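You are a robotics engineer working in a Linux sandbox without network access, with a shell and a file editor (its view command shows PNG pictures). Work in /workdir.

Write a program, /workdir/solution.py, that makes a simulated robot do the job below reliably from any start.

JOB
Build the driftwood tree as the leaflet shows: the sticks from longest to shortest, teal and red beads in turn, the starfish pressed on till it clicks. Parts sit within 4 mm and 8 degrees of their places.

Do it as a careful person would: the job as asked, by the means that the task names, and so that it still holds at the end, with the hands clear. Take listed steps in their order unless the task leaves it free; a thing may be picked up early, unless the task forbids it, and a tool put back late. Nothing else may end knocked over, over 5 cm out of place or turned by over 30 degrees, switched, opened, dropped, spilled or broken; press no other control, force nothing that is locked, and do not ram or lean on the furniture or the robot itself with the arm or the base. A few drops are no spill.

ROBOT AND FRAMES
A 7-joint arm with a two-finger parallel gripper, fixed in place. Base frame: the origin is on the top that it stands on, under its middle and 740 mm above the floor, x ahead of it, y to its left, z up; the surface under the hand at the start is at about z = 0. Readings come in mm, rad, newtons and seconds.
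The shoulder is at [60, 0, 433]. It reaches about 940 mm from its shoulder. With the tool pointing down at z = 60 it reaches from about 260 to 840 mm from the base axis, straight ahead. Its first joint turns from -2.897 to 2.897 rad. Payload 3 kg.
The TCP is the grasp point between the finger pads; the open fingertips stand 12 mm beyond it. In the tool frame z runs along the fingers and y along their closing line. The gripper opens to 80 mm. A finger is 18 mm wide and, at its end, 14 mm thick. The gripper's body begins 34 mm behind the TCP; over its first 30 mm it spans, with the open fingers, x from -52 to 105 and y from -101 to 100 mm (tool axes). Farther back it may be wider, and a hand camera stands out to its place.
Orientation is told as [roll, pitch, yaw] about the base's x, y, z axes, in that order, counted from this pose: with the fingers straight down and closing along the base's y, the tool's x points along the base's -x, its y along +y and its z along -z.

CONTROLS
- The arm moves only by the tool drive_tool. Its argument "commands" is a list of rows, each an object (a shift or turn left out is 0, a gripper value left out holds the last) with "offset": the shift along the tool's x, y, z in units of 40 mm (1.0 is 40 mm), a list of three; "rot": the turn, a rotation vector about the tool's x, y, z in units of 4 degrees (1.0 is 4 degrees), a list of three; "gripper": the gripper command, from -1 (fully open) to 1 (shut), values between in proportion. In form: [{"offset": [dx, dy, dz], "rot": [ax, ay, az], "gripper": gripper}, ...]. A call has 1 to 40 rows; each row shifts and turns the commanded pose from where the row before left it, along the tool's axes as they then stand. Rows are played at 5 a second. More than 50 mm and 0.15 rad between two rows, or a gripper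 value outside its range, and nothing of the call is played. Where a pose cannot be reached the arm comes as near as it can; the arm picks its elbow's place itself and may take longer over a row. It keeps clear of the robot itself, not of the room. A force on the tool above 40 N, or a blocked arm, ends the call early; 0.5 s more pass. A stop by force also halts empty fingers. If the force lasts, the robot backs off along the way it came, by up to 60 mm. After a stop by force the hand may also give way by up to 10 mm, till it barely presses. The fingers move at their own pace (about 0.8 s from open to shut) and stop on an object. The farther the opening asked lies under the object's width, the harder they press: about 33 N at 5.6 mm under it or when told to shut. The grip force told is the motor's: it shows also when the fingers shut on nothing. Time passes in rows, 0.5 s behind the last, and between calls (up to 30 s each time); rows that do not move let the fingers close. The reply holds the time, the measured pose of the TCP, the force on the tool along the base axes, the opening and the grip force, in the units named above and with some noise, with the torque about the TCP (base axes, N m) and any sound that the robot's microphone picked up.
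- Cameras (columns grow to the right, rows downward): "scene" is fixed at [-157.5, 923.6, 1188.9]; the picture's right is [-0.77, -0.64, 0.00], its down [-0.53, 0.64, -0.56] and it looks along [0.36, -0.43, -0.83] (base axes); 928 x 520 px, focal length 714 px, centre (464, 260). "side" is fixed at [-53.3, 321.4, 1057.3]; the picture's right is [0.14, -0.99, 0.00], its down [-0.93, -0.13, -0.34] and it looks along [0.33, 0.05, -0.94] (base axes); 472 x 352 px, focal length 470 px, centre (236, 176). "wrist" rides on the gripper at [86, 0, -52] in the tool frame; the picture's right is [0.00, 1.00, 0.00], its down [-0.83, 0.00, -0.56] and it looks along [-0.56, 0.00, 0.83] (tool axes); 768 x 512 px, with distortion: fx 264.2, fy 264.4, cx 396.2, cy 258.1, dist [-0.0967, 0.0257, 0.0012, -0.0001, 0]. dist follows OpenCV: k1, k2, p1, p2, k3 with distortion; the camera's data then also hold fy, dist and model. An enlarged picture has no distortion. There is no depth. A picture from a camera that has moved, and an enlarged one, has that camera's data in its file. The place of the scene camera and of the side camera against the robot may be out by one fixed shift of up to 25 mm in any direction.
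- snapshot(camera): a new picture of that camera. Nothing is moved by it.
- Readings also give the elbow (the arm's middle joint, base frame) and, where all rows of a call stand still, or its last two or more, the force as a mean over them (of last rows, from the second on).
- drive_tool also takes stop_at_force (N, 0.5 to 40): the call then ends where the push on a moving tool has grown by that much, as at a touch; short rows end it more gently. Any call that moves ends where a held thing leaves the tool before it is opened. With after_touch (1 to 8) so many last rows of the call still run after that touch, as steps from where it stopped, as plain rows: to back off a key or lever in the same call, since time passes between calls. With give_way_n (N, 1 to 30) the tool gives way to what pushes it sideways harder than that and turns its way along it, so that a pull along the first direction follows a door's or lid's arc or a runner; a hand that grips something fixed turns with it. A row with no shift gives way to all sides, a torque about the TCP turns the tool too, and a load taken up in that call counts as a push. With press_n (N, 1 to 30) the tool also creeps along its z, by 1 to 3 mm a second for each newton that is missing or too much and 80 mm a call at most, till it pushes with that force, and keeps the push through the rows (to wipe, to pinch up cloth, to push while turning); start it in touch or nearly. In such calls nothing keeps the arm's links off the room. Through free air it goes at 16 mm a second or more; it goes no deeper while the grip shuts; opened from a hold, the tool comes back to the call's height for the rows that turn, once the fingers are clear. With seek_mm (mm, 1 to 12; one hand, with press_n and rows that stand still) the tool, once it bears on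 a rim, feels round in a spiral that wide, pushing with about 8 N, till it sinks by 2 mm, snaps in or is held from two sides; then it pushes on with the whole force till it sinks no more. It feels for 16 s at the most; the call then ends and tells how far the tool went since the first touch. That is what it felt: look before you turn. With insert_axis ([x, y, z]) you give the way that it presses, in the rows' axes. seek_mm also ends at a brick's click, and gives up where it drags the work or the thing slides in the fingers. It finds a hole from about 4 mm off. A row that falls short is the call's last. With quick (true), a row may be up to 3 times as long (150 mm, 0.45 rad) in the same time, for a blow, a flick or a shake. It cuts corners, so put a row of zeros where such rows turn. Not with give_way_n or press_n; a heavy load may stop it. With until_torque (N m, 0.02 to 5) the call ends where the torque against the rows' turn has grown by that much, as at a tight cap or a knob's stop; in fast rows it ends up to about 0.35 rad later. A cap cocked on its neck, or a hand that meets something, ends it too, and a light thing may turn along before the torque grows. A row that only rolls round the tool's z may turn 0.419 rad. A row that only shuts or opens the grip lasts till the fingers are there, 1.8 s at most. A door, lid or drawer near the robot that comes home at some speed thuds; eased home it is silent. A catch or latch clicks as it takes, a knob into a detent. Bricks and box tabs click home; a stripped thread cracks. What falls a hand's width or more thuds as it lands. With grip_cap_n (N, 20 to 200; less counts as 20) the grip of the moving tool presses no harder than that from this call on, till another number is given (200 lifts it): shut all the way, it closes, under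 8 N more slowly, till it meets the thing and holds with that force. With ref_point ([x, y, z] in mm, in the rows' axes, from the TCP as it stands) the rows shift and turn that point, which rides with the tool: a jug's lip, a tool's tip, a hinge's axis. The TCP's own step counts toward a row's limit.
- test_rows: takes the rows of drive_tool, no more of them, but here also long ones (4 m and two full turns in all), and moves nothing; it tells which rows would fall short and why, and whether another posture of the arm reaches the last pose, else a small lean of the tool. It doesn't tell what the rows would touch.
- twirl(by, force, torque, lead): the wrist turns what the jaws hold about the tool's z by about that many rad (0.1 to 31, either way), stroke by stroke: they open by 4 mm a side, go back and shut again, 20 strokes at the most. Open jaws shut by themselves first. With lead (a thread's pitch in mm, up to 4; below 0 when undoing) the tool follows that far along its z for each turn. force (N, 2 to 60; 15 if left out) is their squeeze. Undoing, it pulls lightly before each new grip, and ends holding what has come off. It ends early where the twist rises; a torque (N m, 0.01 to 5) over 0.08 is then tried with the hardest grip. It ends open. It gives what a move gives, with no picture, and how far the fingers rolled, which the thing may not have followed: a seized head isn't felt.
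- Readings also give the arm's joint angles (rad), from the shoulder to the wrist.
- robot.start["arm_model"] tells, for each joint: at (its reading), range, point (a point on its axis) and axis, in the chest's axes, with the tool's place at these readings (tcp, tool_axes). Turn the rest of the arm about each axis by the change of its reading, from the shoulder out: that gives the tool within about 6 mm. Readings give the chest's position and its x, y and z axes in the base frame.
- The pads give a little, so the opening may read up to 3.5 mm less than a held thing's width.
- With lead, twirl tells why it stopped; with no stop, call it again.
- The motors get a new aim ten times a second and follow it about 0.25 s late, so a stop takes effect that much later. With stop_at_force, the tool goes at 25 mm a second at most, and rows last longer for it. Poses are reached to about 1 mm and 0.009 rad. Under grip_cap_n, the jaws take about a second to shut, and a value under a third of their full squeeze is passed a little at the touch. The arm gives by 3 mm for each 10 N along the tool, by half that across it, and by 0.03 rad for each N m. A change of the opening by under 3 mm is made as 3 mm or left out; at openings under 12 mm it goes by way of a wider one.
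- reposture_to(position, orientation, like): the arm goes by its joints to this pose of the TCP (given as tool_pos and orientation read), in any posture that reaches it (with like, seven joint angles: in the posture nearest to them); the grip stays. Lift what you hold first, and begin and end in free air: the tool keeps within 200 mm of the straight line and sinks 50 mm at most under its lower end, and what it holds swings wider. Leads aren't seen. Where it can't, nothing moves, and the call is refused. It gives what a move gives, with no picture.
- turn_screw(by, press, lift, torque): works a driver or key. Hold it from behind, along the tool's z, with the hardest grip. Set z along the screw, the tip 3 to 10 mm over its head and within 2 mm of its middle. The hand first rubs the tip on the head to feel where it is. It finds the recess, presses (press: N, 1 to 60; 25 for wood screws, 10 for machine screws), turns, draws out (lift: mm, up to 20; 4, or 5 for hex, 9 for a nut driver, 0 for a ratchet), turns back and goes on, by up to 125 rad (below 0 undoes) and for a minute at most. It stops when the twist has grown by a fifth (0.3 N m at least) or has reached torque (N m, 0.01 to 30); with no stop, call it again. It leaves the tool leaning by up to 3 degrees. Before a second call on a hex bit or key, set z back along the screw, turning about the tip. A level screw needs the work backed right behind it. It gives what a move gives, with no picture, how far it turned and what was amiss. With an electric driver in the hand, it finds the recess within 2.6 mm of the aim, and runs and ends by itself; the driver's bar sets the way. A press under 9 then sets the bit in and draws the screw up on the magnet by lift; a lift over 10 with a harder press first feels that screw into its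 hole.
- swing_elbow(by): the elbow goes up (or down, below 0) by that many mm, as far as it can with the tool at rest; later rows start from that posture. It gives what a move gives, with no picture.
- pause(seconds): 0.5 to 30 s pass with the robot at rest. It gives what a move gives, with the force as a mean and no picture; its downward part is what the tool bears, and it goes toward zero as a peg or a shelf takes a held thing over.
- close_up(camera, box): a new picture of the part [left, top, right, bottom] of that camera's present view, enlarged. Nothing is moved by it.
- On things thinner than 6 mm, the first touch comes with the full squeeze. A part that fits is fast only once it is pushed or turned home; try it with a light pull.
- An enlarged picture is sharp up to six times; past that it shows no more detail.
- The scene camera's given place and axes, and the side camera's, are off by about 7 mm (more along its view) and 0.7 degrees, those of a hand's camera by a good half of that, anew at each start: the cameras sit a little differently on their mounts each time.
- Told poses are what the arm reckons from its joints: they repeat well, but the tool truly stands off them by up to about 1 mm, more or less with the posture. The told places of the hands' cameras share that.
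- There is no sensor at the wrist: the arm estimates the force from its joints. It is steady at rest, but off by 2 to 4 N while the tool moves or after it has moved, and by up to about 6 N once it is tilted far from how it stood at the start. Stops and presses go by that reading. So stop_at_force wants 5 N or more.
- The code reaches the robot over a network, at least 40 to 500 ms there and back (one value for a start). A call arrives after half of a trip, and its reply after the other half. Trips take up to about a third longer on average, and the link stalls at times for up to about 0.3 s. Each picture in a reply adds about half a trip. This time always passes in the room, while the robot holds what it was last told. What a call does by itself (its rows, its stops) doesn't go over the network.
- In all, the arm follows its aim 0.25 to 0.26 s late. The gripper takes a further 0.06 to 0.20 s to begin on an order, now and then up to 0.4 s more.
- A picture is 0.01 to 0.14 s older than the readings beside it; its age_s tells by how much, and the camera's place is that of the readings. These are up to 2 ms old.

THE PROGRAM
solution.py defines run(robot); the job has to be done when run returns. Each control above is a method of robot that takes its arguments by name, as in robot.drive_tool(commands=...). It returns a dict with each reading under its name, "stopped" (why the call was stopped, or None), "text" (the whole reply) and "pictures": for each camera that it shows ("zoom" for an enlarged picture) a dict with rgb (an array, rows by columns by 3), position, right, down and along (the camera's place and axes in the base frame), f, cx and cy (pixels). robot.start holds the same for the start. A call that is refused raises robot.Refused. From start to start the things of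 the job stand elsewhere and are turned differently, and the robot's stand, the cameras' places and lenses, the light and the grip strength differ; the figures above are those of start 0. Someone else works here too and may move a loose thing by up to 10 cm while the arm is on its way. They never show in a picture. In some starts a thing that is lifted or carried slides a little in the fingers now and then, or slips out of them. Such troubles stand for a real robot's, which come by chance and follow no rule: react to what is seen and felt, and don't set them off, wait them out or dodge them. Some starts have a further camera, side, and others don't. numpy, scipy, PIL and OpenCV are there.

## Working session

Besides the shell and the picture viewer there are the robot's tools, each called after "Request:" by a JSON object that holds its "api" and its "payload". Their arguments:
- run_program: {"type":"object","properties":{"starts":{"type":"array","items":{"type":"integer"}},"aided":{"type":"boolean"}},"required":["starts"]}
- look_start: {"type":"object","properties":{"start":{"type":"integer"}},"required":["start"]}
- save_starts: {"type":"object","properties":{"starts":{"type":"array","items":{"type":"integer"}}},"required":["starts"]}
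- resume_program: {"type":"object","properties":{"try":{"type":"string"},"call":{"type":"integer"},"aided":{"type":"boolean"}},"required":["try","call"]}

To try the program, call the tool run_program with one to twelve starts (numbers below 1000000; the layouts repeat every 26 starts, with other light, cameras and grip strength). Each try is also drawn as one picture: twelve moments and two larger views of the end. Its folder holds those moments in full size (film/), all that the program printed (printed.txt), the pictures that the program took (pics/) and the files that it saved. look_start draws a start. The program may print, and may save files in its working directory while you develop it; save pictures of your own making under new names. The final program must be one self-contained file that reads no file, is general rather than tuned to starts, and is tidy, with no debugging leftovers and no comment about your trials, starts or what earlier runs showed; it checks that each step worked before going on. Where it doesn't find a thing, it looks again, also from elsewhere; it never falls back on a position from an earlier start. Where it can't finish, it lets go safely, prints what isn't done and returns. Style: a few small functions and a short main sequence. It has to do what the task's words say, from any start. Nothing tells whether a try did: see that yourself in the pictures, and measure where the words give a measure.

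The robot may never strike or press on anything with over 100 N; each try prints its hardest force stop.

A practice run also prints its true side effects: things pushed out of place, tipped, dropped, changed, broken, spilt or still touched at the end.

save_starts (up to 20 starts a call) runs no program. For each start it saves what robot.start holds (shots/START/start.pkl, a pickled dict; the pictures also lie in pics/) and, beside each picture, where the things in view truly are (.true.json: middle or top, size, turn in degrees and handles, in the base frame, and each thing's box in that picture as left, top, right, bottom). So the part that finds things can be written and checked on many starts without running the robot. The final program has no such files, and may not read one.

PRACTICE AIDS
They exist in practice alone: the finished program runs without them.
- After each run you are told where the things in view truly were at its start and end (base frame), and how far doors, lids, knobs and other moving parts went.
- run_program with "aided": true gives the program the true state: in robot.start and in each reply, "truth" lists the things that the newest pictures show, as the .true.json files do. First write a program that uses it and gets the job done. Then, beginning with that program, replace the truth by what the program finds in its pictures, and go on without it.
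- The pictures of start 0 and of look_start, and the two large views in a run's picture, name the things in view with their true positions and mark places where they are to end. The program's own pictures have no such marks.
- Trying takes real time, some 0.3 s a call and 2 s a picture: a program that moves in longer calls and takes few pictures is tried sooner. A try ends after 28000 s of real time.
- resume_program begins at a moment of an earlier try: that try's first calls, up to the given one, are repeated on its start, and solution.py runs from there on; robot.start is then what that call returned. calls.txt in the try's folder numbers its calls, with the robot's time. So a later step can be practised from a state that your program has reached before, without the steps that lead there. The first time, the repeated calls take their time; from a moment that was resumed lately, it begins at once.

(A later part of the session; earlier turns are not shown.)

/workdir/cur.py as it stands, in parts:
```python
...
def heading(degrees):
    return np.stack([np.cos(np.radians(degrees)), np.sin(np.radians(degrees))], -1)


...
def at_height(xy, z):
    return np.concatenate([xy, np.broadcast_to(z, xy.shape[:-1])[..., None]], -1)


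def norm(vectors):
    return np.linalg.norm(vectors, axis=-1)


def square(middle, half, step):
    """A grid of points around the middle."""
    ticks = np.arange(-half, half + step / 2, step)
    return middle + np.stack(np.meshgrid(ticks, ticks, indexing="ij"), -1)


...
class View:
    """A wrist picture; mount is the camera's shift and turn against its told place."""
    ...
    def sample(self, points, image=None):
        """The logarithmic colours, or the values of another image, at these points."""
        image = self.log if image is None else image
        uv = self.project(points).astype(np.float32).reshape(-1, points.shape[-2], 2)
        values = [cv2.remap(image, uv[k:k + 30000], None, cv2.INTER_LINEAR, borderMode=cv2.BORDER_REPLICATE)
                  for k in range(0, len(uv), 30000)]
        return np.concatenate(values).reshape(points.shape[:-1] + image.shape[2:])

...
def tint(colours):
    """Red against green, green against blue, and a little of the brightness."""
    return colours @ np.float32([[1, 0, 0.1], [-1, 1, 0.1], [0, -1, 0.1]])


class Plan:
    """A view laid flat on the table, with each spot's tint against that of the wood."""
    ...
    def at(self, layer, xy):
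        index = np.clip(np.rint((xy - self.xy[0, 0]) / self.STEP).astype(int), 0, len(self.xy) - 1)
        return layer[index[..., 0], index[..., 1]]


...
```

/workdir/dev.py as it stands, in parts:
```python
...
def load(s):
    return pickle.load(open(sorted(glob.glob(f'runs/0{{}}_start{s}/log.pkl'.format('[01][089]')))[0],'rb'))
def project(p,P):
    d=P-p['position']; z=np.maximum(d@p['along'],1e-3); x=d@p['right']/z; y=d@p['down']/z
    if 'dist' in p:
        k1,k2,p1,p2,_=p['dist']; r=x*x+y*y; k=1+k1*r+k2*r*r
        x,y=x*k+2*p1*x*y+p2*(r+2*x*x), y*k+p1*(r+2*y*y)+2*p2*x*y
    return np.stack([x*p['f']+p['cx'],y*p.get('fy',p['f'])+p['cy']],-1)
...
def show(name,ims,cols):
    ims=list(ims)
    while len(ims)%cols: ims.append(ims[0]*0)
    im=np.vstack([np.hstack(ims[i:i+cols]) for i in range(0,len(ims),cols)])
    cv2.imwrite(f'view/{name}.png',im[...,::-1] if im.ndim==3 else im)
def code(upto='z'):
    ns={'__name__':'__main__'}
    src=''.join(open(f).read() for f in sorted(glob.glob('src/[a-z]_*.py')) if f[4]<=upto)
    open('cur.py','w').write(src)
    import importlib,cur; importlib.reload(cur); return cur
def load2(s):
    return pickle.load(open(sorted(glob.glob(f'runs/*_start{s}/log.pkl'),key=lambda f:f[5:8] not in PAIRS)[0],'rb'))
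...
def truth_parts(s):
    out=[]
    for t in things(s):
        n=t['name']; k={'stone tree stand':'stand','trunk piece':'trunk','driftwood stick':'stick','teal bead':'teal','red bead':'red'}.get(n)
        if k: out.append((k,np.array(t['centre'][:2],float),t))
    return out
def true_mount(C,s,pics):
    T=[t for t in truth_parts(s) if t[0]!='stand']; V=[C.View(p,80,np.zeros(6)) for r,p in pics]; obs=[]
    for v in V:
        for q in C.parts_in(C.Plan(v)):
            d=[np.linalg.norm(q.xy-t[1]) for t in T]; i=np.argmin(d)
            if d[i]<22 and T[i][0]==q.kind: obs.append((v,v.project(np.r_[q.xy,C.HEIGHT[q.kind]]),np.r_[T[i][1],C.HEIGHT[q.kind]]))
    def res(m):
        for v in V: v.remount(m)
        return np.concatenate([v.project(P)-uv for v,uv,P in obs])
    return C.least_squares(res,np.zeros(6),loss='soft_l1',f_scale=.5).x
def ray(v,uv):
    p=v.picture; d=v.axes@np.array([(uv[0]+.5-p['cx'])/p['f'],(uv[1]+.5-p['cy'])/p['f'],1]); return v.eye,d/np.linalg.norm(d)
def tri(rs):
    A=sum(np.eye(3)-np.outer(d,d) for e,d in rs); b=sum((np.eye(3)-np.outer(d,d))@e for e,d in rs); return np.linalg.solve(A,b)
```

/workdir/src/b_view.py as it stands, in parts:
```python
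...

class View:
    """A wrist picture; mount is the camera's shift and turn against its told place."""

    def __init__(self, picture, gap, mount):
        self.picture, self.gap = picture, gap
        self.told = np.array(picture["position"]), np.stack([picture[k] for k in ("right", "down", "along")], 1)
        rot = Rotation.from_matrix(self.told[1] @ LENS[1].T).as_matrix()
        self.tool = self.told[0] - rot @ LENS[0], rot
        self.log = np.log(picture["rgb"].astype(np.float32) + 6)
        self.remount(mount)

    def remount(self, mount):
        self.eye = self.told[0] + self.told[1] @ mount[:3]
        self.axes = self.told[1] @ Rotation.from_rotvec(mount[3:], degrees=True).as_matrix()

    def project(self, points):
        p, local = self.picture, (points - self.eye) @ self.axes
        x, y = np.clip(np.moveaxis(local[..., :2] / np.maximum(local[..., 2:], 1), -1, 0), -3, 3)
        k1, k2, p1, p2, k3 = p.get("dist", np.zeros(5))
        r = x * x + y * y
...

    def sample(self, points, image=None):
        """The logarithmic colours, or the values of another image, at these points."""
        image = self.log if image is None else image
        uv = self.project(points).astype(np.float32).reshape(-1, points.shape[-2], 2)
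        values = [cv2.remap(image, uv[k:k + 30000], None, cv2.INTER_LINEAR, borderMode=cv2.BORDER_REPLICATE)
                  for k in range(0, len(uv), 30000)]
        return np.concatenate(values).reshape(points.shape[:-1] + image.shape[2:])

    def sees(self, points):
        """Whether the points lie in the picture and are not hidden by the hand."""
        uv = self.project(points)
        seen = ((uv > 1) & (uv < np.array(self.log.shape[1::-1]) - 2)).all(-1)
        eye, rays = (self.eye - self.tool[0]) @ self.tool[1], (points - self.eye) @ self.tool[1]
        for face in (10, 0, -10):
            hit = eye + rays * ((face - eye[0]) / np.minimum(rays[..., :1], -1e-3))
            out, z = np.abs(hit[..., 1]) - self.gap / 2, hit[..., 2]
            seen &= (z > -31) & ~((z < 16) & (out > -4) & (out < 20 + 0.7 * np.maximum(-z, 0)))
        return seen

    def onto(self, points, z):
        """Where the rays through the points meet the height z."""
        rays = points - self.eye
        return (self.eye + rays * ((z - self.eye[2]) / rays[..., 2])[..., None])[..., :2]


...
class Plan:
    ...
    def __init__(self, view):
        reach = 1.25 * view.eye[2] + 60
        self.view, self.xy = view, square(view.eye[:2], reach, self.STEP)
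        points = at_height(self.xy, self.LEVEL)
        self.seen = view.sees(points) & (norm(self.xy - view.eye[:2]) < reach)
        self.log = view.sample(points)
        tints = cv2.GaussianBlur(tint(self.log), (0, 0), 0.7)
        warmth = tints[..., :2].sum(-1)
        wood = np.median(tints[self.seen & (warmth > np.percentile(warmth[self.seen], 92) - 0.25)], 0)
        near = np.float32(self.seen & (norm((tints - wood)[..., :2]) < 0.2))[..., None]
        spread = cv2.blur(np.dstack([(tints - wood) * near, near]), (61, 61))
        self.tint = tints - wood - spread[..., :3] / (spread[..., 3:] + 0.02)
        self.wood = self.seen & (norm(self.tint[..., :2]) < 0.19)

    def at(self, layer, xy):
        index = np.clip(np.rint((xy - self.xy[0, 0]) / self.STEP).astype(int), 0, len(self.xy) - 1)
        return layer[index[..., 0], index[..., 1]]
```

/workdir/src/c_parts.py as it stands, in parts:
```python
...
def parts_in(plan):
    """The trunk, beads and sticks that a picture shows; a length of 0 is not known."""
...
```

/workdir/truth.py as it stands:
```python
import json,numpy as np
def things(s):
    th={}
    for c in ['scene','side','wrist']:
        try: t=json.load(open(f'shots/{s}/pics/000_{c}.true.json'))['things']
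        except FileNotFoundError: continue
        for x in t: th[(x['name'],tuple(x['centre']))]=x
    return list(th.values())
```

View /workdir/view/a.png

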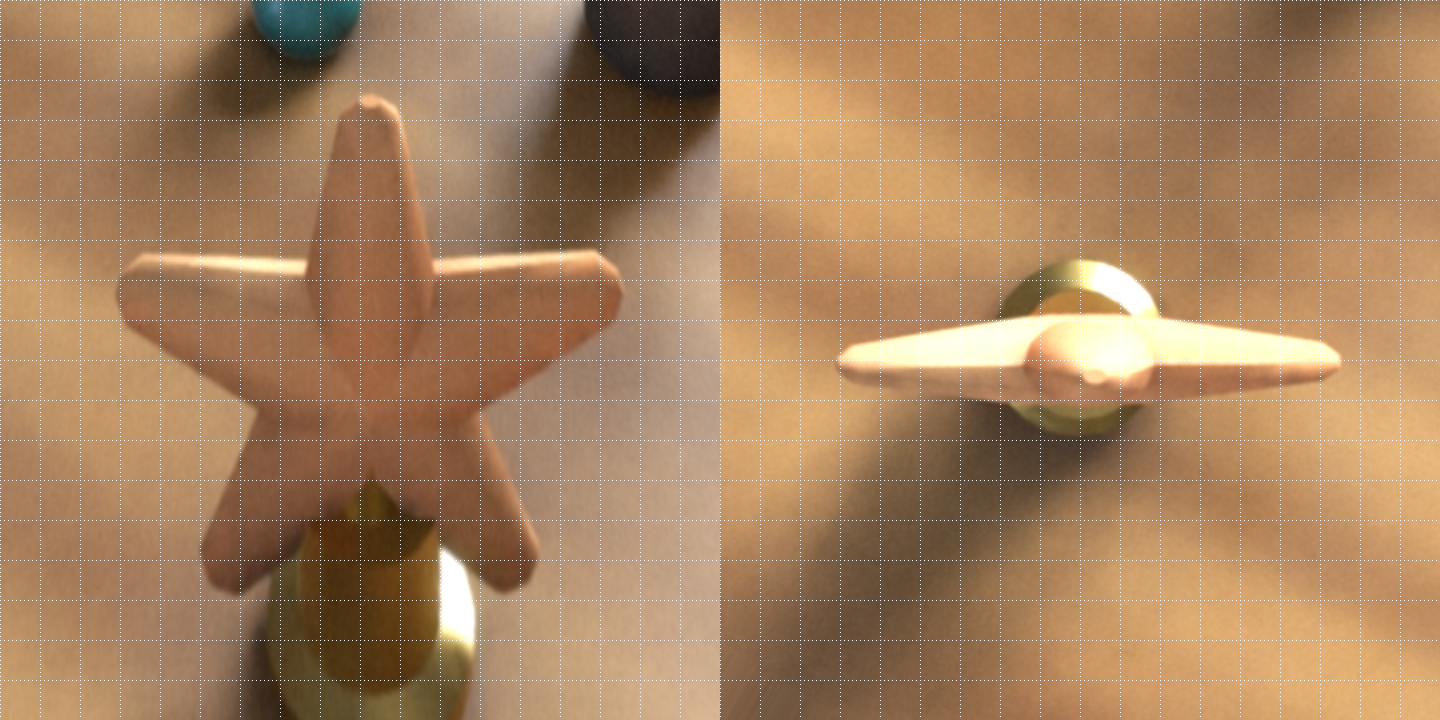

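```bash
cd /workdir
cat > t.py <<'E'
from dev import *
from multiprocessing import Pool
C=code('c')
def job(s):
    pics=load2(s)[::2] if s<12 else load(s)[0]
    best=(0,)
    for r,p in pics:
        v=C.View(p,80,np.zeros(6)); P=C.Plan(v)
        f=cv2.GaussianBlur(P.tint@np.float32([0.7,-0.7,3]),(0,0),1.3)
        sh=lambda a,r:np.roll(f,-np.rint(C.heading(a)*r/1.5).astype(int),(0,1))
        S=np.max([np.sort([sh(a+k,22)-np.maximum(sh(a+k+36,24),sh(a+k-36,24)) for k in range(0,360,72)],0)[1] for a in range(0,72,9)],0)
        S*=(cv2.blur(np.float32(P.wood),(51,51))>0.6)*(C.norm(P.xy-v.eye[:2])<330)*(f>0.05)
        if S.max()>best[0]: best=(S.max(),P,P.xy.reshape(-1,2)[S.argmax()])
    sc,P,xy=best
    if s==15:
        xy=np.array([473,153.]); P=C.Plan(C.View(pics[3][1],80,np.zeros(6)))
    g=C.square(xy,60,0.6)
    a=np.uint8(np.clip(np.exp(P.view.sample(C.at_height(g,14)))*1.2,0,255)); T=P.at(P.tint,g)
    return (s,round(float(sc),2),np.round(xy)),np.vstack([a,np.uint8(np.clip(128+T*[300,300,700],0,255))])
cv2.setNumThreads(1)
out=[]
with Pool(2) as p:
    for r,im in p.imap(job,list(range(12))+[15,17]): print(r); out.append(im)
show('a',out,7)
E
time OMP_NUM_THREADS=1 python3 t.py
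```

```text
(0, 0.46, array([ 212., -144.]))
(1, 0.35, array([335., 325.]))
(2, 0.37, array([520., -46.]))
(3, 0.3, array([127., 375.]))
(4, 0.13, array([ 256., -125.]))
(5, 0.14, array([540.,  -5.]))
(6, 0.13, array([ 235., -166.]))
(7, 0.12, array([686., 282.]))
(8, 0.44, array([ 501., -103.]))
(9, 0.47, array([ 445., -160.]))
(10, 0.4, array([ 178., -429.]))
(11, 0.59, array([ 226., -310.]))
(15, 0.11, array([473., 153.]))
(17, 0.44, array([ 262., -123.]))
real	1m0.675s
user	1m48.144s
sys	0m7.530s
```

View /workdir/view/a.png

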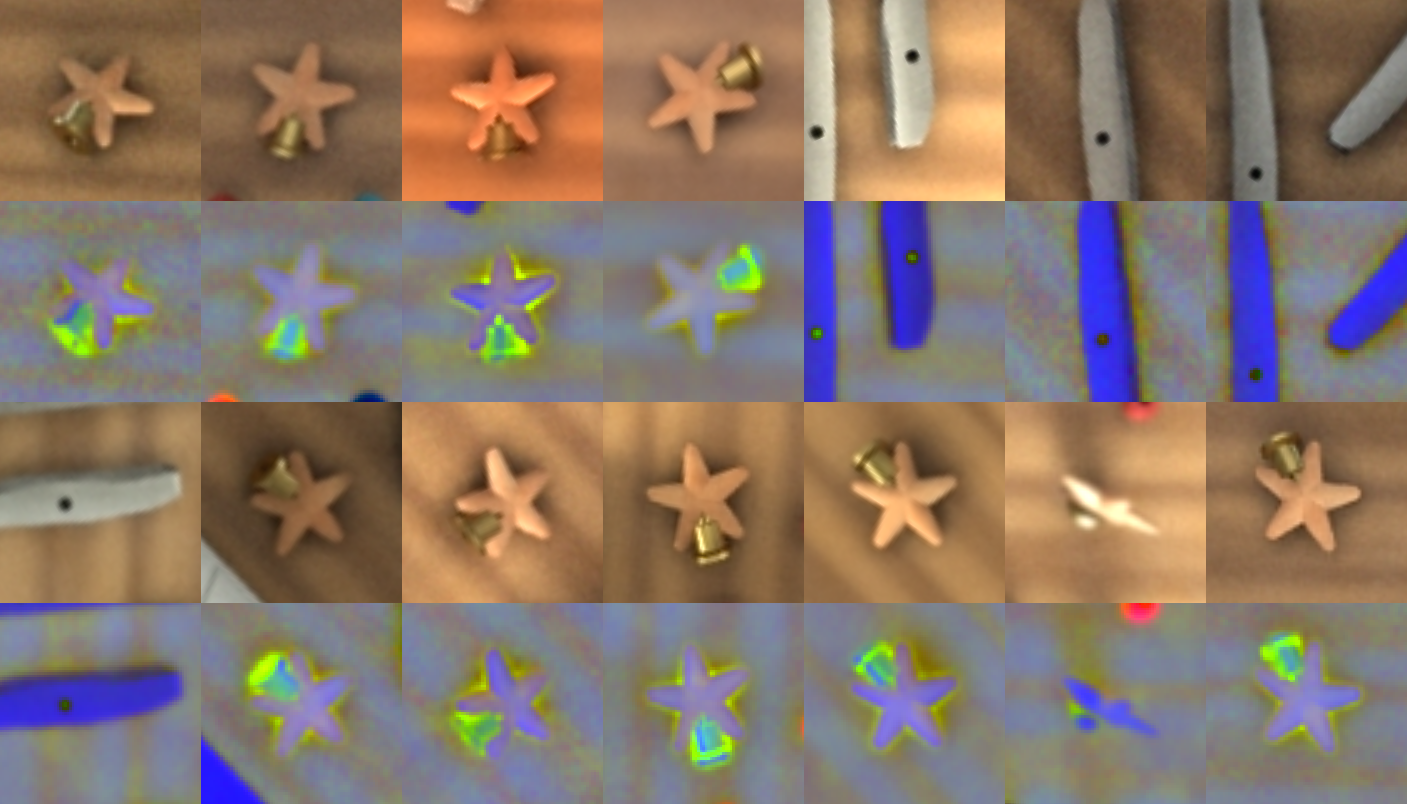

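```bash
cd /workdir && cat > t.py <<'E'
from dev import *
ims=[]
for s,ks in ((4,(2,4)),(5,(4,8)),(6,(2,4)),(7,(8,10))):
    P=load2(s)
    for k in ks: ims.append(P[k][1]['rgb'][:400,84:684])
show('a',[ims[i] for i in (0,1,2,3,4,5,6,7)],3)
E
python3 t.py
```

```text
(no output)
```

View /workdir/view/a.png

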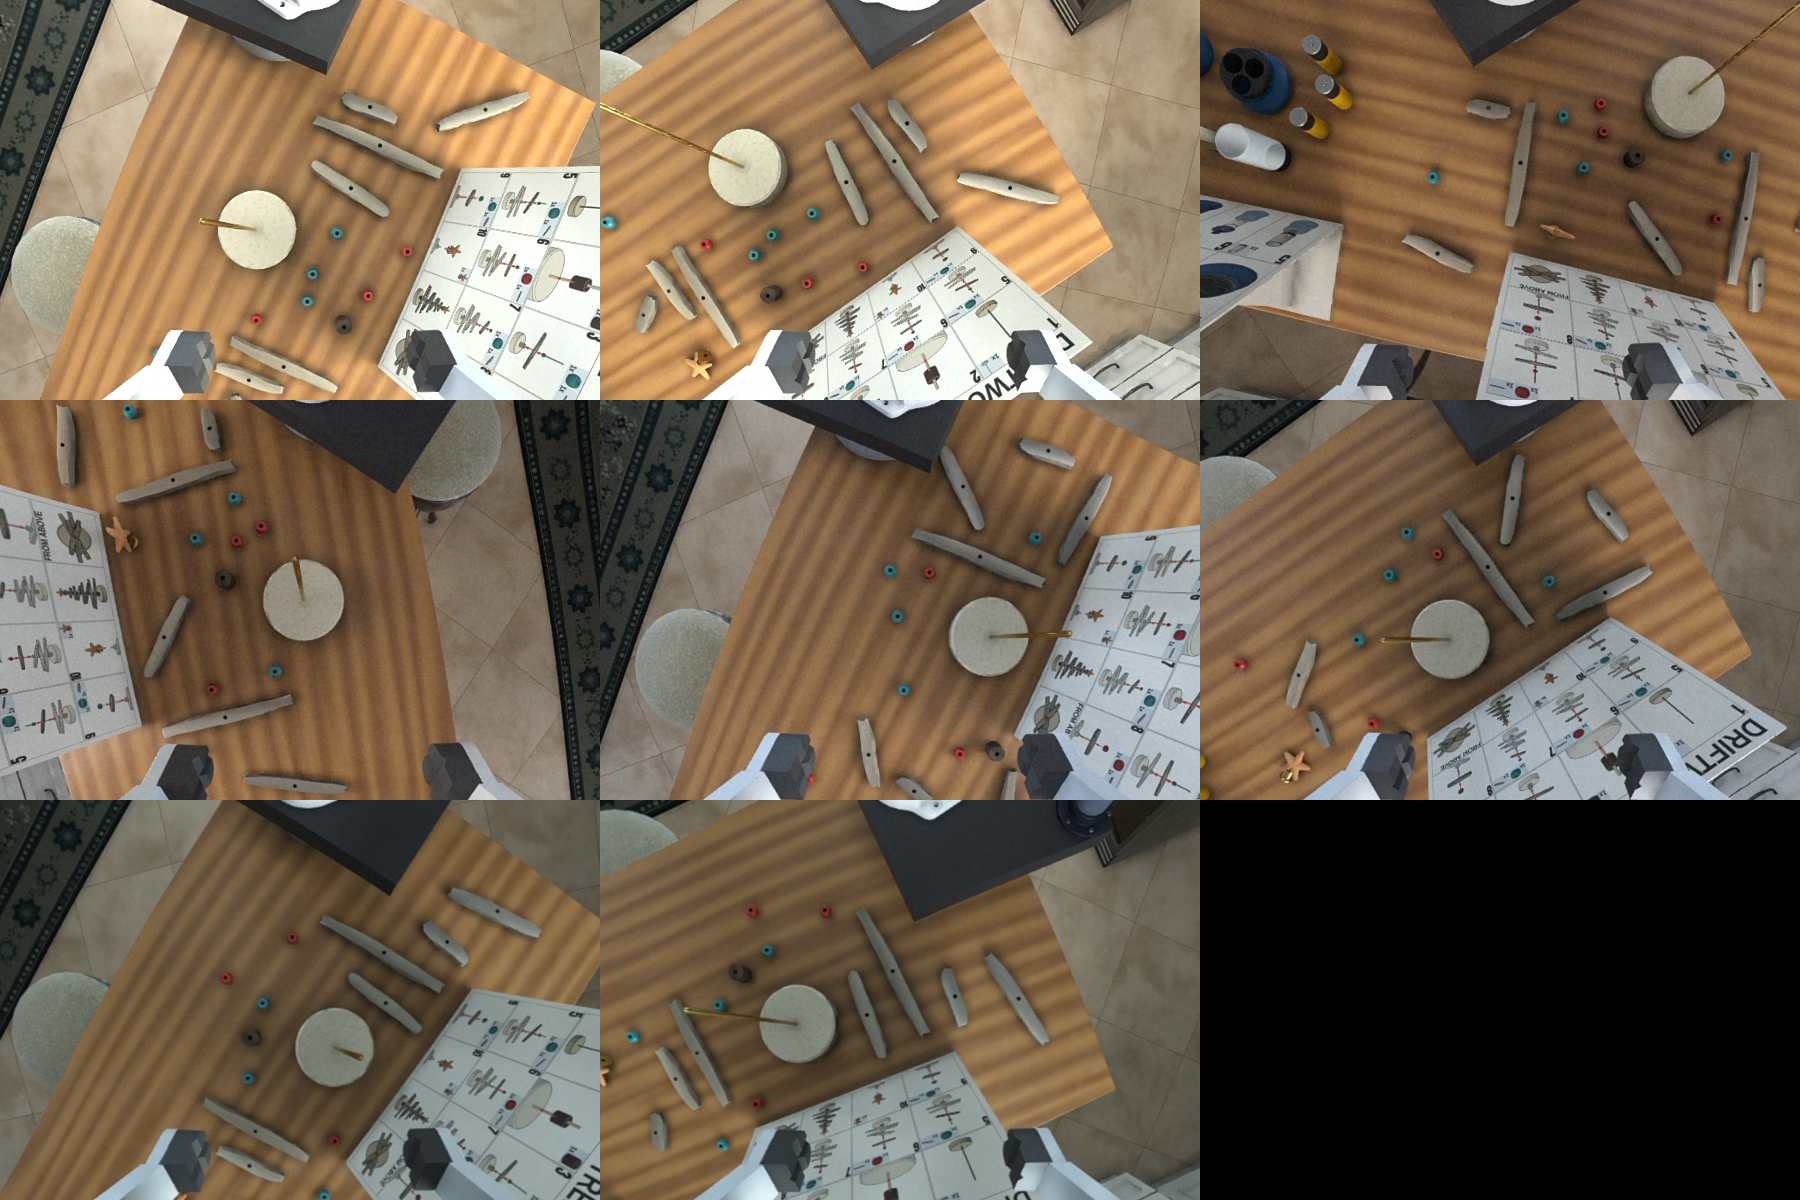

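```bash
cd /workdir && cat > src/a_head.py <<'E'
"""Builds the driftwood tree: trunk, sticks and beads in turn, starfish on top.

Lengths are in mm and angles in degrees, joint angles aside. A pose is a 4 x 4
matrix in the base frame. A part's own frame lies at the lower mouth of its hole,
with z along the hole and x along a stick or across the starfish's plane.
"""
from dataclasses import dataclass, replace
from itertools import product

import cv2
import numpy as np
from numpy.linalg import inv
from scipy import ndimage
from scipy.optimize import least_squares
from scipy.spatial.transform import Rotation

# The kit in the leaflet's order: FAN maps the sticks' lengths to their angles from above.
FAN = {258: 2, 228: 23, 198: -18, 168: 13, 138: -20, 108: 15, 78: -3}
BEADS = ("teal", "red") * 3 + ("teal",)
STEPS = [("trunk", 0), *(step for length, bead in zip(FAN, BEADS) for step in (("stick", length), (bead, 0))),
         ("star", 0)]
HEIGHT = {"stand": 35.0, "trunk": 28.0, "stick": 15.0, "teal": 13.2, "red": 13.2, "star": 68.0}
WIDTH = {"stand": 140.0, "trunk": 31.0, "stick": 28.0, "teal": 22.0, "red": 22.0, "star": 68.0}
TINT = {"stick": (-0.25, -0.28, 0.1), "trunk": (-0.14, -0.22, -0.11),
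        "teal": (-0.83, -0.37, 0.02), "red": (0.48, -0.25, -0.03)}
HOLE_RADIUS, ROD_RADIUS, ROD_TOP = 4.0, 3.0, 275.0

X, Y, Z = np.eye(3)
DOWN = np.diag([-1.0, 1.0, -1.0])
SHOULDER = np.array([60.0, 0.0])


class Trouble(Exception):
    """A step did not work."""


# ---------------------------------------------------------------- geometry

def turn(axis, degrees):
    return Rotation.from_euler(axis, degrees, degrees=True).as_matrix()


def spin(vector):
    return Rotation.from_rotvec(vector, degrees=True).as_matrix()


def facing(yaw, tilt):
    """A tool orientation; a positive tilt raises the camera's side of the hand."""
    return turn("z", yaw) @ DOWN @ turn("y", tilt)


def frame(position, rotation=np.eye(3)):
    return np.vstack([np.column_stack([rotation, position]), [0, 0, 0, 1]])


def carry(pose, points):
    return points @ np.swapaxes(pose[..., :3, :3], -1, -2) + pose[..., None, :3, 3]


def heading(degrees):
    return np.stack([np.cos(np.radians(degrees)), np.sin(np.radians(degrees))], -1)


def bearing(vector):
    return np.degrees(np.arctan2(vector[..., 1], vector[..., 0]))


def wrap(degrees, period=360):
    return (degrees + period / 2) % period - period / 2


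def at_height(xy, z):
    xy, z = np.broadcast_arrays(xy, np.asarray(z)[..., None])
    return np.concatenate([xy, z[..., :1]], -1)


def norm(vectors):
    return np.linalg.norm(vectors, axis=-1)


def unit(vectors):
    return vectors / norm(vectors)[..., None]


def square(middle, half, step):
    """A grid of points around the middle."""
    ticks = np.arange(-half, half + step / 2, step)
    return middle + np.stack(np.meshgrid(ticks, ticks, indexing="ij"), -1)


def along(corners, step):
    """Points on the line through the corners, at most a step apart."""
    corners = np.array(corners, float)
    legs = [np.linspace(a, b, int(norm(b - a) / step) + 1, False) for a, b in zip(corners, corners[1:])]
    return np.concatenate(legs + [corners[-1:]])


@dataclass(eq=False)
class Part:
    """A thing of the kit; the starfish may also lie on its face, leaning on its flange."""
    kind: str
    xy: np.ndarray
    yaw: float = 0.0
    length: float = 0.0
    lying: bool = False

    def pose(self, z=0.0):
        return frame(at_height(self.xy, z + 12.8 * self.lying), turn("z", self.yaw) @ turn("y", 99 * self.lying))

    def bulk(self):
        """The room that it takes: two ends, a radius around the line between them, and a height."""
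        ahead, across, radius = heading(self.yaw), heading(self.yaw + 90), WIDTH[self.kind] / 2
        if self.lying:
            return self.xy + np.outer([32, 33], ahead), radius + 1, 26
        if self.kind == "star":
            return self.xy + np.outer([-21, 21], across), 13, HEIGHT["star"]
        return self.xy + np.outer([-1, 1], ahead) * max(self.length / 2 - 11, 0), radius, HEIGHT[self.kind]


E
python3 - <<'E'
s=open('/workdir/src/b_view.py').read()
i=s.index('class View'); j=s.index('    def project')
s=s[:i]+'''class View:
    """A wrist picture; mount is the camera's true pose against its told one."""
    LENS = frame([87, 0, -53], turn("y", -34.22) @ turn("z", 90))

    def __init__(self, picture, gap, mount):
        self.picture, self.gap = picture, gap
        self.told = frame(picture["position"], np.stack([picture[k] for k in ("right", "down", "along")], 1))
        self.tool = self.told @ inv(self.LENS)
        self.axes, self.eye = (self.told @ mount)[:3, :3], (self.told @ mount)[:3, 3]
        self.rgb = picture["rgb"].astype(np.float32)

'''+s[j:]
s=s.replace('''    def sample(self, points, image=None):
        """The logarithmic colours, or the values of another image, at these points."""
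        image = self.log if image is None else image
        uv = self.project(points).astype(np.float32).reshape(-1, points.shape[-2], 2)
        values = [cv2.remap(image, uv[k:k + 30000], None, cv2.INTER_LINEAR, borderMode=cv2.BORDER_REPLICATE)
                  for k in range(0, len(uv), 30000)]
        return np.concatenate(values).reshape(points.shape[:-1] + image.shape[2:])
''','''    def colours(self, points):
        uv = self.project(points).astype(np.float32).reshape(-1, points.shape[-2], 2)
        return cv2.remap(self.rgb, uv, None, cv2.INTER_LINEAR, borderMode=cv2.BORDER_REPLICATE).reshape(points.shape)

    def logs(self, points):
        return np.log(self.colours(points) + 6)
''').replace('self.log.shape[1::-1]','self.rgb.shape[1::-1]').replace('(self.eye - self.tool[0]) @ self.tool[1], (points - self.eye) @ self.tool[1]','self.LENS[:3, 3], (points - self.eye) @ self.tool[:3, :3]').replace('view.sample(points)','view.logs(points)')
s=s.replace('''        return layer[index[..., 0], index[..., 1]]
''','''        return layer[index[..., 0], index[..., 1]]

    def behind(self, layer, points):
        """The layer's values where points in space appear."""
        return self.at(layer, self.view.onto(points, self.LEVEL))
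''')
open('/workdir/src/b_view.py','w').write(s)
s=open('/workdir/src/c_parts.py').read()
s=s.replace('view.sample(','view.logs(')
open('/workdir/src/c_parts.py','w').write(s)
E
cat > src/d_fit.py <<'E'
# ---------------------------------------------------------------- outlines, as rows of point and direction

def circle(radius, z=0.0, count=48):
    angles = np.linspace(0, 360, count, False)
    return np.stack([at_height(radius * heading(angles), z), at_height(heading(angles + 90), 0)], 1)


def flanks(eye, spine, wide, thick):
    """The two visible edges of a limb whose sections have these half axes."""
    side = unit(np.cross(spine[-1] - spine[0], spine - eye))
    a, b = (wide * side).sum(1, keepdims=True), (thick * side).sum(1, keepdims=True)
    edges = spine + np.multiply.outer([1, -1], (wide * a + thick * b) / np.hypot(a, b))
    return np.stack([edges, unit(np.gradient(edges, axis=1))], 2).reshape(-1, 2, 3)


def star_outline(eye):
    out, edges = np.linspace(16, 30, 6)[:, None], [circle(13, 0 if eye[2] < 0 else 1, 32)]
    for arm in at_height(heading(np.arange(0, 360, 72)), 0)[:, ::-1]:
        across = np.cross(X, arm)
        edges += [flanks(eye, 34 * Z + out * arm, (11.6 - 0.25 * out) * across, (7.3 - 0.16 * out) * X),
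                  [(34 * Z + 33.5 * arm, unit(np.cross(arm, eye - 34 * Z)))]]
    edges.append(flanks(eye, np.outer([9, 12, 15], Z), 8.5 * X, 8.5 * Y))
    return np.concatenate(edges + [circle(3.4, 0, 24)] * bool(eye[2] < -20))


def seen_outline(shape, pose, view):
    """Points of a shape at this pose, and the way across its edge as the view shows it."""
    outline = shape(carry(inv(pose), view.eye)[0])
    points, directions = carry(pose, outline[:, 0]), outline[:, 1] @ pose[:3, :3].T
    return points, unit(np.cross(directions, points - view.eye)), directions


def edge_marks(view, shape, pose, reach):
    """The strongest edge within reach of each point of the outline, with a weight."""
    points, across, directions = seen_outline(shape, pose, view)
    steps = np.linspace(-reach - 1, reach + 1, 81)
    probes = points[:, None] + across[:, None] * steps[:, None]
    colours = np.mean([view.colours(probes + s * directions[:, None]) for s in np.linspace(-0.4, 0.4, 5)], 0)
    colours /= colours.mean((1, 2), keepdims=True) + 10
    slopes = norm(ndimage.gaussian_filter1d(colours, 2.5, axis=1, order=1)) * np.exp(-0.5 * (steps / reach) ** 2)
    weight = np.minimum(slopes.max(1) / 0.02, 1) * view.sees(points)
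    return probes[np.arange(len(points)), slopes.argmax(1)], across, weight


def fit(views, shape, pose, slack, reaches):
    """Shifts and turns a shape onto the pictures' edges; also tells what share of it lies on one.

    slack is how far it may be off, along and about the base's axes.
    """
    def moved(change):
        shift, twist = np.split(change * slack, 2)
        return frame(pose[:3, 3] + shift, spin(twist) @ pose[:3, :3])

    def misses(change):
        return np.concatenate([((seen_outline(shape, moved(change), view)[0] - places) * across).sum(1)
                               for view, (places, across, _) in zip(views, marks)])

    change = np.zeros(6)
    for reach in reaches:
        marks = [edge_marks(view, shape, moved(change), reach) for view in views]
        weight = np.concatenate([mark[2] for mark in marks])
        change = least_squares(lambda c: np.r_[misses(c) * weight * 4 / reach, 0.5 * c], change, loss="cauchy").x
    return moved(change), np.mean((np.abs(misses(change)) < reaches[-1] / 3) * weight)


def star_match(plan, star, shifts):
    """How well the starfish, shifted by each of the shifts, explains a picture."""
    pose, shifts = star.pose(), at_height(shifts, 0)[:, None]
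    points, across, _ = seen_outline(star_outline, pose, plan.view)
    inner, outer = (plan.behind(plan.tint, points[32:97] + side * across[32:97] + shifts) for side in (2, -2))
    arms = carry(pose, 34 * Z + circle(17, 0, 5)[:, 0, ::-1]) + shifts
    body = norm(plan.behind(plan.tint, arms)[..., :2] - (0, -0.08)) < 0.2
    socket = plan.behind(plan.tint, carry(pose, np.outer([2, 6, 10], Z)) + shifts) @ (-1, 1, 0)
    edges = np.minimum(norm((inner - outer) * (1, 1, 2)) / 0.2, 1).mean(1)
    return edges * body.mean(1) + 0.2 * np.clip(socket.max(1) / 0.25, 0, 1)


def star_in(plans, middle, half):
    """The starfish, looked for at the brassiest spots of an area, or None."""
    grid, found = square(middle, half, 3), []
    seen, wood, brass = (sum(plan.behind(layer(plan), at_height(grid, 8)) * 1.0 for plan in plans) for layer in (
        lambda p: p.seen, lambda p: p.wood, lambda p: p.seen * np.clip(p.tint @ (-1, 1, 0) - 0.1, 0, 0.3)))
    brass = cv2.GaussianBlur(brass / (seen + 1), (0, 0), 1.5) * (cv2.blur(wood / (seen + 0.1), (31, 31)) > 0.45)
    brass *= brass == ndimage.maximum_filter(brass, 11)
    shifts = square(0, 10, 2).reshape(-1, 2)
    for spot in grid.reshape(-1, 2)[np.argsort(-brass.ravel())[:12]]:
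        near = sorted((p for p in plans if p.at(p.seen, spot)), key=lambda p: norm(p.view.eye[:2] - spot))[:6]
        for yaw, lying in product(range(0, 360, 8), (True, False)):
            if near and (lying or yaw < 180):
                star = Part("star", spot - 8 * lying * heading(yaw), yaw, lying=lying)
                scores = sum(star_match(plan, star, shifts) for plan in near) / (len(near) + 0.1)
                found.append((scores.max(), replace(star, xy=star.xy + shifts[scores.argmax()])))
    score, star = max(found, key=lambda pair: pair[0], default=(0, None))
    DEBUG[:] = found
    return star if score > 0.5 else None
DEBUG=[]

E
cat > src/e_table.py <<'E'
# ---------------------------------------------------------------- what is on the table

def true_mount(plans):
    """The camera mount with which all views agree on where the holes are."""
    sightings = [(plan.view, part) for plan in plans for part in parts_in(plan)]
    heights = np.array([HEIGHT[part.kind] for _, part in sightings])
    rays = np.array([(at_height(part.xy, HEIGHT[part.kind]) - view.eye) @ view.axes for view, part in sightings])
    told, kinds = np.array([view.told for view, _ in sightings]), np.array([part.kind for _, part in sightings])

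    def places(error):
        cameras = told @ frame(error[:3], spin(error[3:]))
        eyes, ways = cameras[:, :3, 3], np.einsum("nij,nj->ni", cameras[:, :3, :3], rays)
        return eyes + ways * ((heights - eyes[:, 2]) / ways[:, 2])[:, None]

    error = np.zeros(6)
    for limit in (25, 6):
        a, b = np.nonzero(np.triu((norm(places(error)[:, None] - places(error)) < limit) & (kinds[:, None] == kinds), 1))
        error = least_squares(lambda e: np.r_[np.diff(places(e)[[a, b], :2], axis=0).ravel(), e * np.repeat([0.2, 2], 3)],
                              error, loss="soft_l1").x
    return frame(error[:3], spin(error[3:]))


E
python3 - <<'E'
import re
s=open('/workdir/dev.py').read()
i=s.index('def true_mount'); j=s.index('def ray(')
s=s[:i]+'''def true_mount(C,s,pics):
    T=[t for t in truth_parts(s) if t[0]!='stand']; V=[C.View(p,80,np.eye(4)) for r,p in pics]; obs=[]
    for v in V:
        for q in C.parts_in(C.Plan(v)):
            d=[np.linalg.norm(q.xy-t[1]) for t in T]; i=np.argmin(d)
            if d[i]<22 and T[i][0]==q.kind: obs.append((v,v.project(np.r_[q.xy,C.HEIGHT[q.kind]]),np.r_[T[i][1],C.HEIGHT[q.kind]]))
    def res(m):
        for v in V: M=v.told@C.frame(m[:3],C.spin(m[3:])); v.eye,v.axes=M[:3,3],M[:3,:3]
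        return np.concatenate([v.project(P)-uv for v,uv,P in obs])
    m=C.least_squares(res,np.zeros(6),loss='soft_l1',f_scale=.5).x
    return C.frame(m[:3],C.spin(m[3:]))
def six(M):
    from scipy.spatial.transform import Rotation as R
    return np.round(np.r_[M[:3,3],R.from_matrix(M[:3,:3]).as_rotvec(degrees=True)],2)
'''+s[j:]
open('/workdir/dev.py','w').write(s)
E
cat > t.py <<'E'
from dev import *
import time
from multiprocessing import Pool
C=code('e')
print(np.round(C.View.LENS,3))
def job(s):
    pics=load2(s) if s<12 else load(s)[0]
    M=C.true_mount([C.Plan(C.View(p,80,np.eye(4))) for r,p in pics]); M0=true_mount(C,s,pics)
    P=[C.Plan(C.View(p,80,M)) for r,p in pics]
    t=time.time(); star=C.star_in(P,C.SHOULDER,870); t=time.time()-t
    sc,star=max(C.DEBUG,key=lambda p:p[0])
    other=max(a for a,b in C.DEBUG if C.norm(b.xy-star.xy)>60); st=max(a for a,b in C.DEBUG if C.norm(b.xy-star.xy)<60 and b.lying!=star.lying)
    v=min((p.view for p in P if p.at(p.seen,star.xy)),key=lambda v:C.norm(v.eye[:2]-star.xy))
    uv=v.project(C.seen_outline(C.star_outline,star.pose(),v)[0]); c=np.int32(uv.mean(0))
    im=cv2.resize(cv2.getRectSubPix(v.picture['rgb'],(61,61),tuple(map(float,c))),None,fx=4,fy=4,interpolation=cv2.INTER_CUBIC)
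    for q in (uv-c+30.5)*4: cv2.circle(im,(int(q[0]),int(q[1])),1,(0,255,0),-1)
    pickle.dump(M,open(f'view/mount{s}.pkl','wb'))
    return f"{s} dM {six(np.linalg.inv(M0)@M)} star {np.round(star.xy)} {star.yaw} {star.lying} {sc:.2f} other {other:.2f} state {st:.2f} t {t:.0f}",im
cv2.setNumThreads(1)
out=[]
with Pool(2) as p:
    for r,im in p.imap(job,list(range(12))+[15,17]): print(r); out.append(im)
show('a',out,7)
E
time OMP_NUM_THREADS=1 python3 t.py
```

```text
[[  0.     -0.827  -0.562  87.   ]
 [  1.      0.      0.      0.   ]
 [  0.     -0.562   0.827 -53.   ]
 [  0.      0.      0.      1.   ]]
0 dM [ 1.17 -0.74 -0.05 -0.05  0.01 -0.15] star [ 233. -160.] 152 True 1.07 other 0.65 state 0.68 t 20
1 dM [ 0.44  1.13 -0.89  0.02 -0.01 -0.04] star [361. 315.] 168 True 0.86 other 0.63 state 0.58 t 21
2 dM [-0.72  3.25 -2.34  0.06 -0.02  0.12] star [552. -51.] 184 True 1.03 other 0.64 state 0.56 t 19
3 dM [-0.58 -0.02  0.01  0.   -0.03  0.09] star [116. 399.] 296 True 0.98 other 0.61 state 0.57 t 16
4 dM [ 1.02  1.35 -1.83 -0.04 -0.   -0.1 ] star [ 387. -704.] 288 True 1.04 other 0.71 state 0.72 t 16
5 dM [-1.61 -1.1   1.39  0.02 -0.02  0.2 ] star [ 441. -160.] 128 False 0.84 other 0.69 state 0.52 t 16
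6 dM [ 2.13  2.27 -2.27  0.01  0.02 -0.29] star [ 402. -780.] 112 True 1.10 other 0.84 state 0.58 t 20
7 dM [-0.41  1.15 -1.26 -0.01 -0.01  0.06] star [813. 168.] 16 True 0.94 other 0.64 state 0.70 t 23
8 dM [-1.28 -1.04  1.07 -0.   -0.01  0.18] star [ 483. -131.] 48 True 1.10 other 0.74 state 0.66 t 14
9 dM [-0.36 -1.06  1.29  0.02 -0.02  0.06] star [ 461. -185.] 120 True 0.97 other 0.70 state 0.56 t 16
10 dM [ 1.49  1.17 -1.42 -0.03 -0.   -0.15] star [ 216. -424.] 192 True 1.08 other 0.76 state 0.67 t 12
11 dM [ 0.45 -0.49 -0.03 -0.03  0.01 -0.07] star [ 197. -335.] 40 True 1.12 other 0.70 state 0.69 t 19
15 dM [ 2.3  -3.1   3.18  0.    0.02 -0.31] star [472. 152.] 152 False 0.74 other 0.68 state 0.46 t 16
17 dM [ 0.9  -0.73  0.99  0.02 -0.01 -0.12] star [ 226. -137.] 24 True 1.08 other 0.68 state 0.56 t 15
real	5m12.979s
user	9m22.112s
sys	0m23.941s
```

View /workdir/view/a.png

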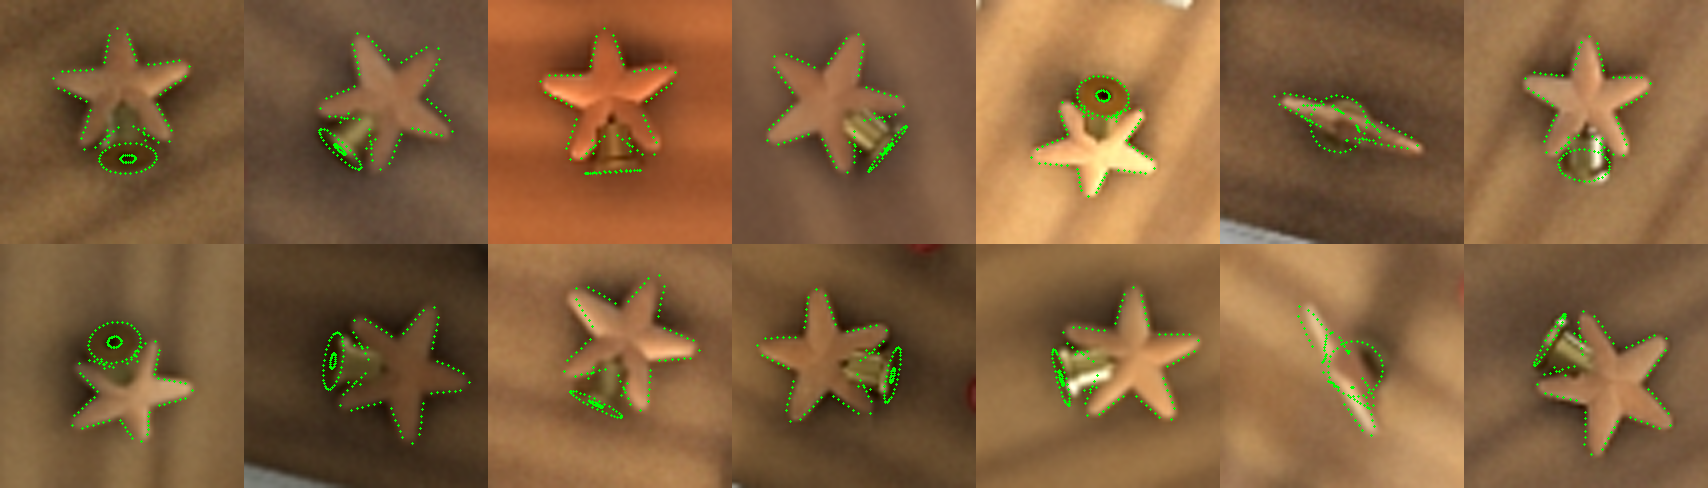

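```bash
cd /workdir && python3 - <<'E'
s=open('src/d_fit.py').read()
i=s.index('def star_match')
s=s[:i]+'''def star_match(plan, star, shifts):
    """How well the starfish, moved by each of the shifts, explains a picture: pale pink arms, brass socket."""
    pose, shifts = star.pose(), at_height(shifts, 0)[:, None]
    points, across = (rows[32:97] for rows in seen_outline(star_outline, pose, plan.view)[:2])
    inner, outer = (plan.behind(plan.tint, points + side * across + shifts) for side in (2, -2.5))
    warm = (norm(inner[..., :2] - (0, -0.06)) < 0.2) & (norm(outer[..., :2]) < 0.25)
    edges = np.clip((inner - outer) @ (1, -1, 2) / 0.2, -0.5, 1) * warm
    brass = plan.behind(plan.tint, carry(pose, np.outer([2, 6, 10], Z)) + shifts) @ (-1, 1, 0)
    return edges.mean(1) + 0.15 * np.clip(brass.max(1) / 0.25, 0, 1)


def star_in(plans, middle, half):
    """The starfish, looked for at the brassiest spots of an area, or None."""
    grid, found = square(middle, half, 3), []
    seen, wood, brass = (sum(plan.behind(layer(plan), at_height(grid, 8)) * 1.0 for plan in plans) for layer in (
        lambda p: p.seen, lambda p: p.wood, lambda p: p.seen * np.clip(p.tint @ (-1, 1, 0) - 0.1, 0, 0.3)))
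    brass = cv2.GaussianBlur(brass / (seen + 1), (0, 0), 1.5) * (cv2.blur(wood / (seen + 0.1), (31, 31)) > 0.45)
    brass *= brass == ndimage.maximum_filter(brass, 11)
    shifts = square(0, 10, 2).reshape(-1, 2)
    for spot in grid.reshape(-1, 2)[np.argsort(-brass.ravel())[:10]]:
        near = sorted((p for p in plans if p.at(p.seen, spot)), key=lambda p: norm(p.view.eye[:2] - spot))[:5]
        for yaw, lying in product(range(0, 360, 10), (True, False)):
            if near and (lying or yaw < 180):
                star = Part("star", spot - 8 * lying * heading(yaw), yaw, lying=lying)
                scores = sum(star_match(plan, star, shifts) for plan in near) / (len(near) + 0.1)
                found.append((scores.max(), replace(star, xy=star.xy + shifts[scores.argmax()])))
    score, star = max(found, key=lambda pair: pair[0], default=(0, None))
    DEBUG[:] = found
    return star if score > 0.4 else None
DEBUG=[]

'''
open('src/d_fit.py','w').write(s)
E
cat > t.py <<'E'
from dev import *
import time
from multiprocessing import Pool
C=code('e')
def job(s):
    pics=load2(s)[::2] if s<12 else load(s)[0]
    M=pickle.load(open(f'view/mount{s}.pkl','rb'))
    P=[C.Plan(C.View(p,80,M)) for r,p in pics]
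    t=time.time(); star=C.star_in(P,C.SHOULDER,870); t=time.time()-t
    sc,star=max(C.DEBUG,key=lambda p:p[0])
    other=max(a for a,b in C.DEBUG if C.norm(b.xy-star.xy)>60); st=max(a for a,b in C.DEBUG if C.norm(b.xy-star.xy)<60 and b.lying!=star.lying)
    rank=[b for a,b in C.DEBUG].index(star)//54
    return f"{s} star {np.round(star.xy)} {star.yaw} {star.lying} {sc:.2f} other {other:.2f} state {st:.2f} rank {rank} t {t:.0f}"
cv2.setNumThreads(1)
with Pool(2) as p:
    for r in p.imap(job,list(range(12))+[15,17]): print(r)
E
time OMP_NUM_THREADS=1 python3 t.py; python3 - <<'E'
import pickle,numpy as np
L=pickle.load(open('/workdir/runs/009_start0/log.pkl','rb'))
r,p=L[5]; print({k:v for k,v in p.items() if k!='rgb'}); print(r['tool_pos'],r['orientation'])
s=pickle.load(open('/workdir/shots/0/start.pkl','rb')); print(s['arm_model']); print({k:v for k,v in s['pictures']['wrist'].items() if k!='rgb'})
E
```

```text
0 star [ 226. -155.] 140 True 0.35 other 0.23 state 0.31 rank 7 t 8
1 star [371. 308.] 160 True 0.36 other 0.25 state 0.29 rank 7 t 7
2 star [550. -45.] 190 True 0.38 other 0.24 state 0.26 rank 6 t 7
3 star [113. 392.] 310 True 0.35 other 0.32 state 0.29 rank 7 t 8
4 star [-523.  345.] 170 True 0.41 other 0.36 state 0.41 rank 6 t 5
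5 star [ 447. -163.] 100 False 0.30 other 0.24 state 0.24 rank 7 t 7
6 star [-487.  167.] 250 True 0.41 other 0.36 state 0.35 rank 6 t 5
7 star [  17. -815.] 320 True 0.44 other 0.42 state 0.39 rank 7 t 8
8 star [ 490. -128.] 40 True 0.38 other 0.23 state 0.34 rank 5 t 10
9 star [ 455. -193.] 120 True 0.38 other 0.24 state 0.31 rank 7 t 12
10 star [ 214. -421.] 200 True 0.41 other 0.28 state 0.31 rank 7 t 9
11 star [ 190. -332.] 30 True 0.37 other 0.24 state 0.31 rank 7 t 10
15 star [472. 148.] 80 False 0.26 other 0.25 state 0.20 rank 9 t 11
17 star [ 230. -138.] 30 True 0.42 other 0.23 state 0.28 rank 6 t 9
{'position': array([223.4, 329.1, 353.6]), 'right': array([-0.0036,  1.    ,  0.0036]), 'down': array([0.8283, 0.001 , 0.5603]), 'along': array([ 0.5602,  0.005 , -0.8283]), 'f': 1663.2, 'cx': 385.0, 'cy': -74.9, 'age_s': 0.024}
[309.5, 329.8, 300.6] [0.002, 0.004, 0.004]
{'at': [0.04363, -0.08587, 0.05568, 2.63719, 0.00663, 0.5901, 0.09023], 'range': [[-2.86234, 2.86234], [-1.72788, 1.72788], [-2.86234, 2.86234], [0.10472, 3.03687], [-2.86234, 2.86234], [-0.57596, 3.12414], [-3.64774, 2.07694]], 'point': [[60.0, 0.0, 0.0], [60.0, 0.0, 0.0], [32.9, -1.2, 314.9], [114.7, 7.0, 321.9], [395.7, 33.6, 48.8], [395.7, 33.6, 48.8], [483.3, 41.7, -58.2]], 'axis': [[0.0, 0.0, 1.0], [-0.0436, 0.999, 0.0], [-0.0857, -0.0037, 0.9963], [-0.0989, 0.9951, -0.0048], [0.5541, 0.0511, -0.8309], [-0.0935, 0.9956, -0.0011], [0.0001, -0.0011, -1.0]], 'slides': [False, False, False, False, False, False, False], 'tcp': [483.3, 41.6, -158.2], 'tool_axes': [[-1.0, -0.0033, -0.0001], [-0.0033, 1.0, -0.0011], [0.0001, -0.0011, -1.0]]}
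{'position': array([396.8,  41.3, 328. ]), 'right': array([-3.3e-03,  1.0e+00, -7.0e-04]), 'down': array([0.8268, 0.0032, 0.5624]), 'along': array([ 0.5624,  0.0013, -0.8268]), 'f': 264.2, 'cx': 396.2, 'cy': 258.1, 'fy': 264.4, 'dist': array([-0.0967,  0.0257,  0.0012, -0.0001,  0.    ]), 'model': 'radial', 'age_s': 0.015}
real	1m31.218s
user	2m42.286s
sys	0m6.341s
```

```bash
cd /workdir && python3 - <<'E'
s=open('src/d_fit.py').read()
s=s.replace('''    edges = spine + np.multiply.outer([1, -1], (wide * a + thick * b) / np.hypot(a, b))
    return np.stack([edges, unit(np.gradient(edges, axis=1))], 2).reshape(-1, 2, 3)
''','''    reach = (wide * a + thick * b) / np.hypot(a, b)
    return np.concatenate([np.stack([edge, unit(np.gradient(edge, axis=0))], 1)
                           for edge in (spine + reach, (spine - reach)[::-1])])
''').replace('[:10]]','[:14]]').replace('(31, 31)) > 0.45)','(31, 31)) > 0.45)\n    brass *= norm(grid - SHOULDER) < 880')
open('src/d_fit.py','w').write(s)
E
time OMP_NUM_THREADS=1 python3 t.py
```

```text
0 star [ 225. -170.] 130 True 0.47 other 0.30 state 0.35 rank 7 t 14
1 star [351. 309.] 50 False 0.39 other 0.29 state 0.39 rank 7 t 9
2 star [547. -38.] 210 True 0.42 other 0.26 state 0.32 rank 6 t 13
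3 star [122. 386.] 80 False 0.41 other 0.29 state 0.39 rank 7 t 12
4 star [ 382. -692.] 290 True 0.49 other 0.47 state 0.35 rank 3 t 10
5 star [ 439. -151.] 130 False 0.47 other 0.29 state 0.27 rank 7 t 13
6 star [ 392. -783.] 90 True 0.42 other 0.41 state 0.34 rank 4 t 9
7 star [-554. -193.] 70 False 0.81 other 0.48 state 0.34 rank 8 t 10
8 star [ 474. -122.] 20 True 0.47 other 0.30 state 0.40 rank 5 t 14
9 star [ 452. -190.] 100 True 0.52 other 0.28 state 0.37 rank 7 t 13
10 star [ 218. -437.] 170 True 0.44 other 0.31 state 0.38 rank 7 t 11
11 star [ 205. -343.] 60 True 0.48 other 0.29 state 0.43 rank 7 t 13
15 star [464. 156.] 150 False 0.29 other 0.27 state 0.23 rank 9 t 10
17 star [ 236. -146.] 50 True 0.41 other 0.31 state 0.33 rank 6 t 12
real	1m54.288s
user	3m27.920s
sys	0m5.899s
```

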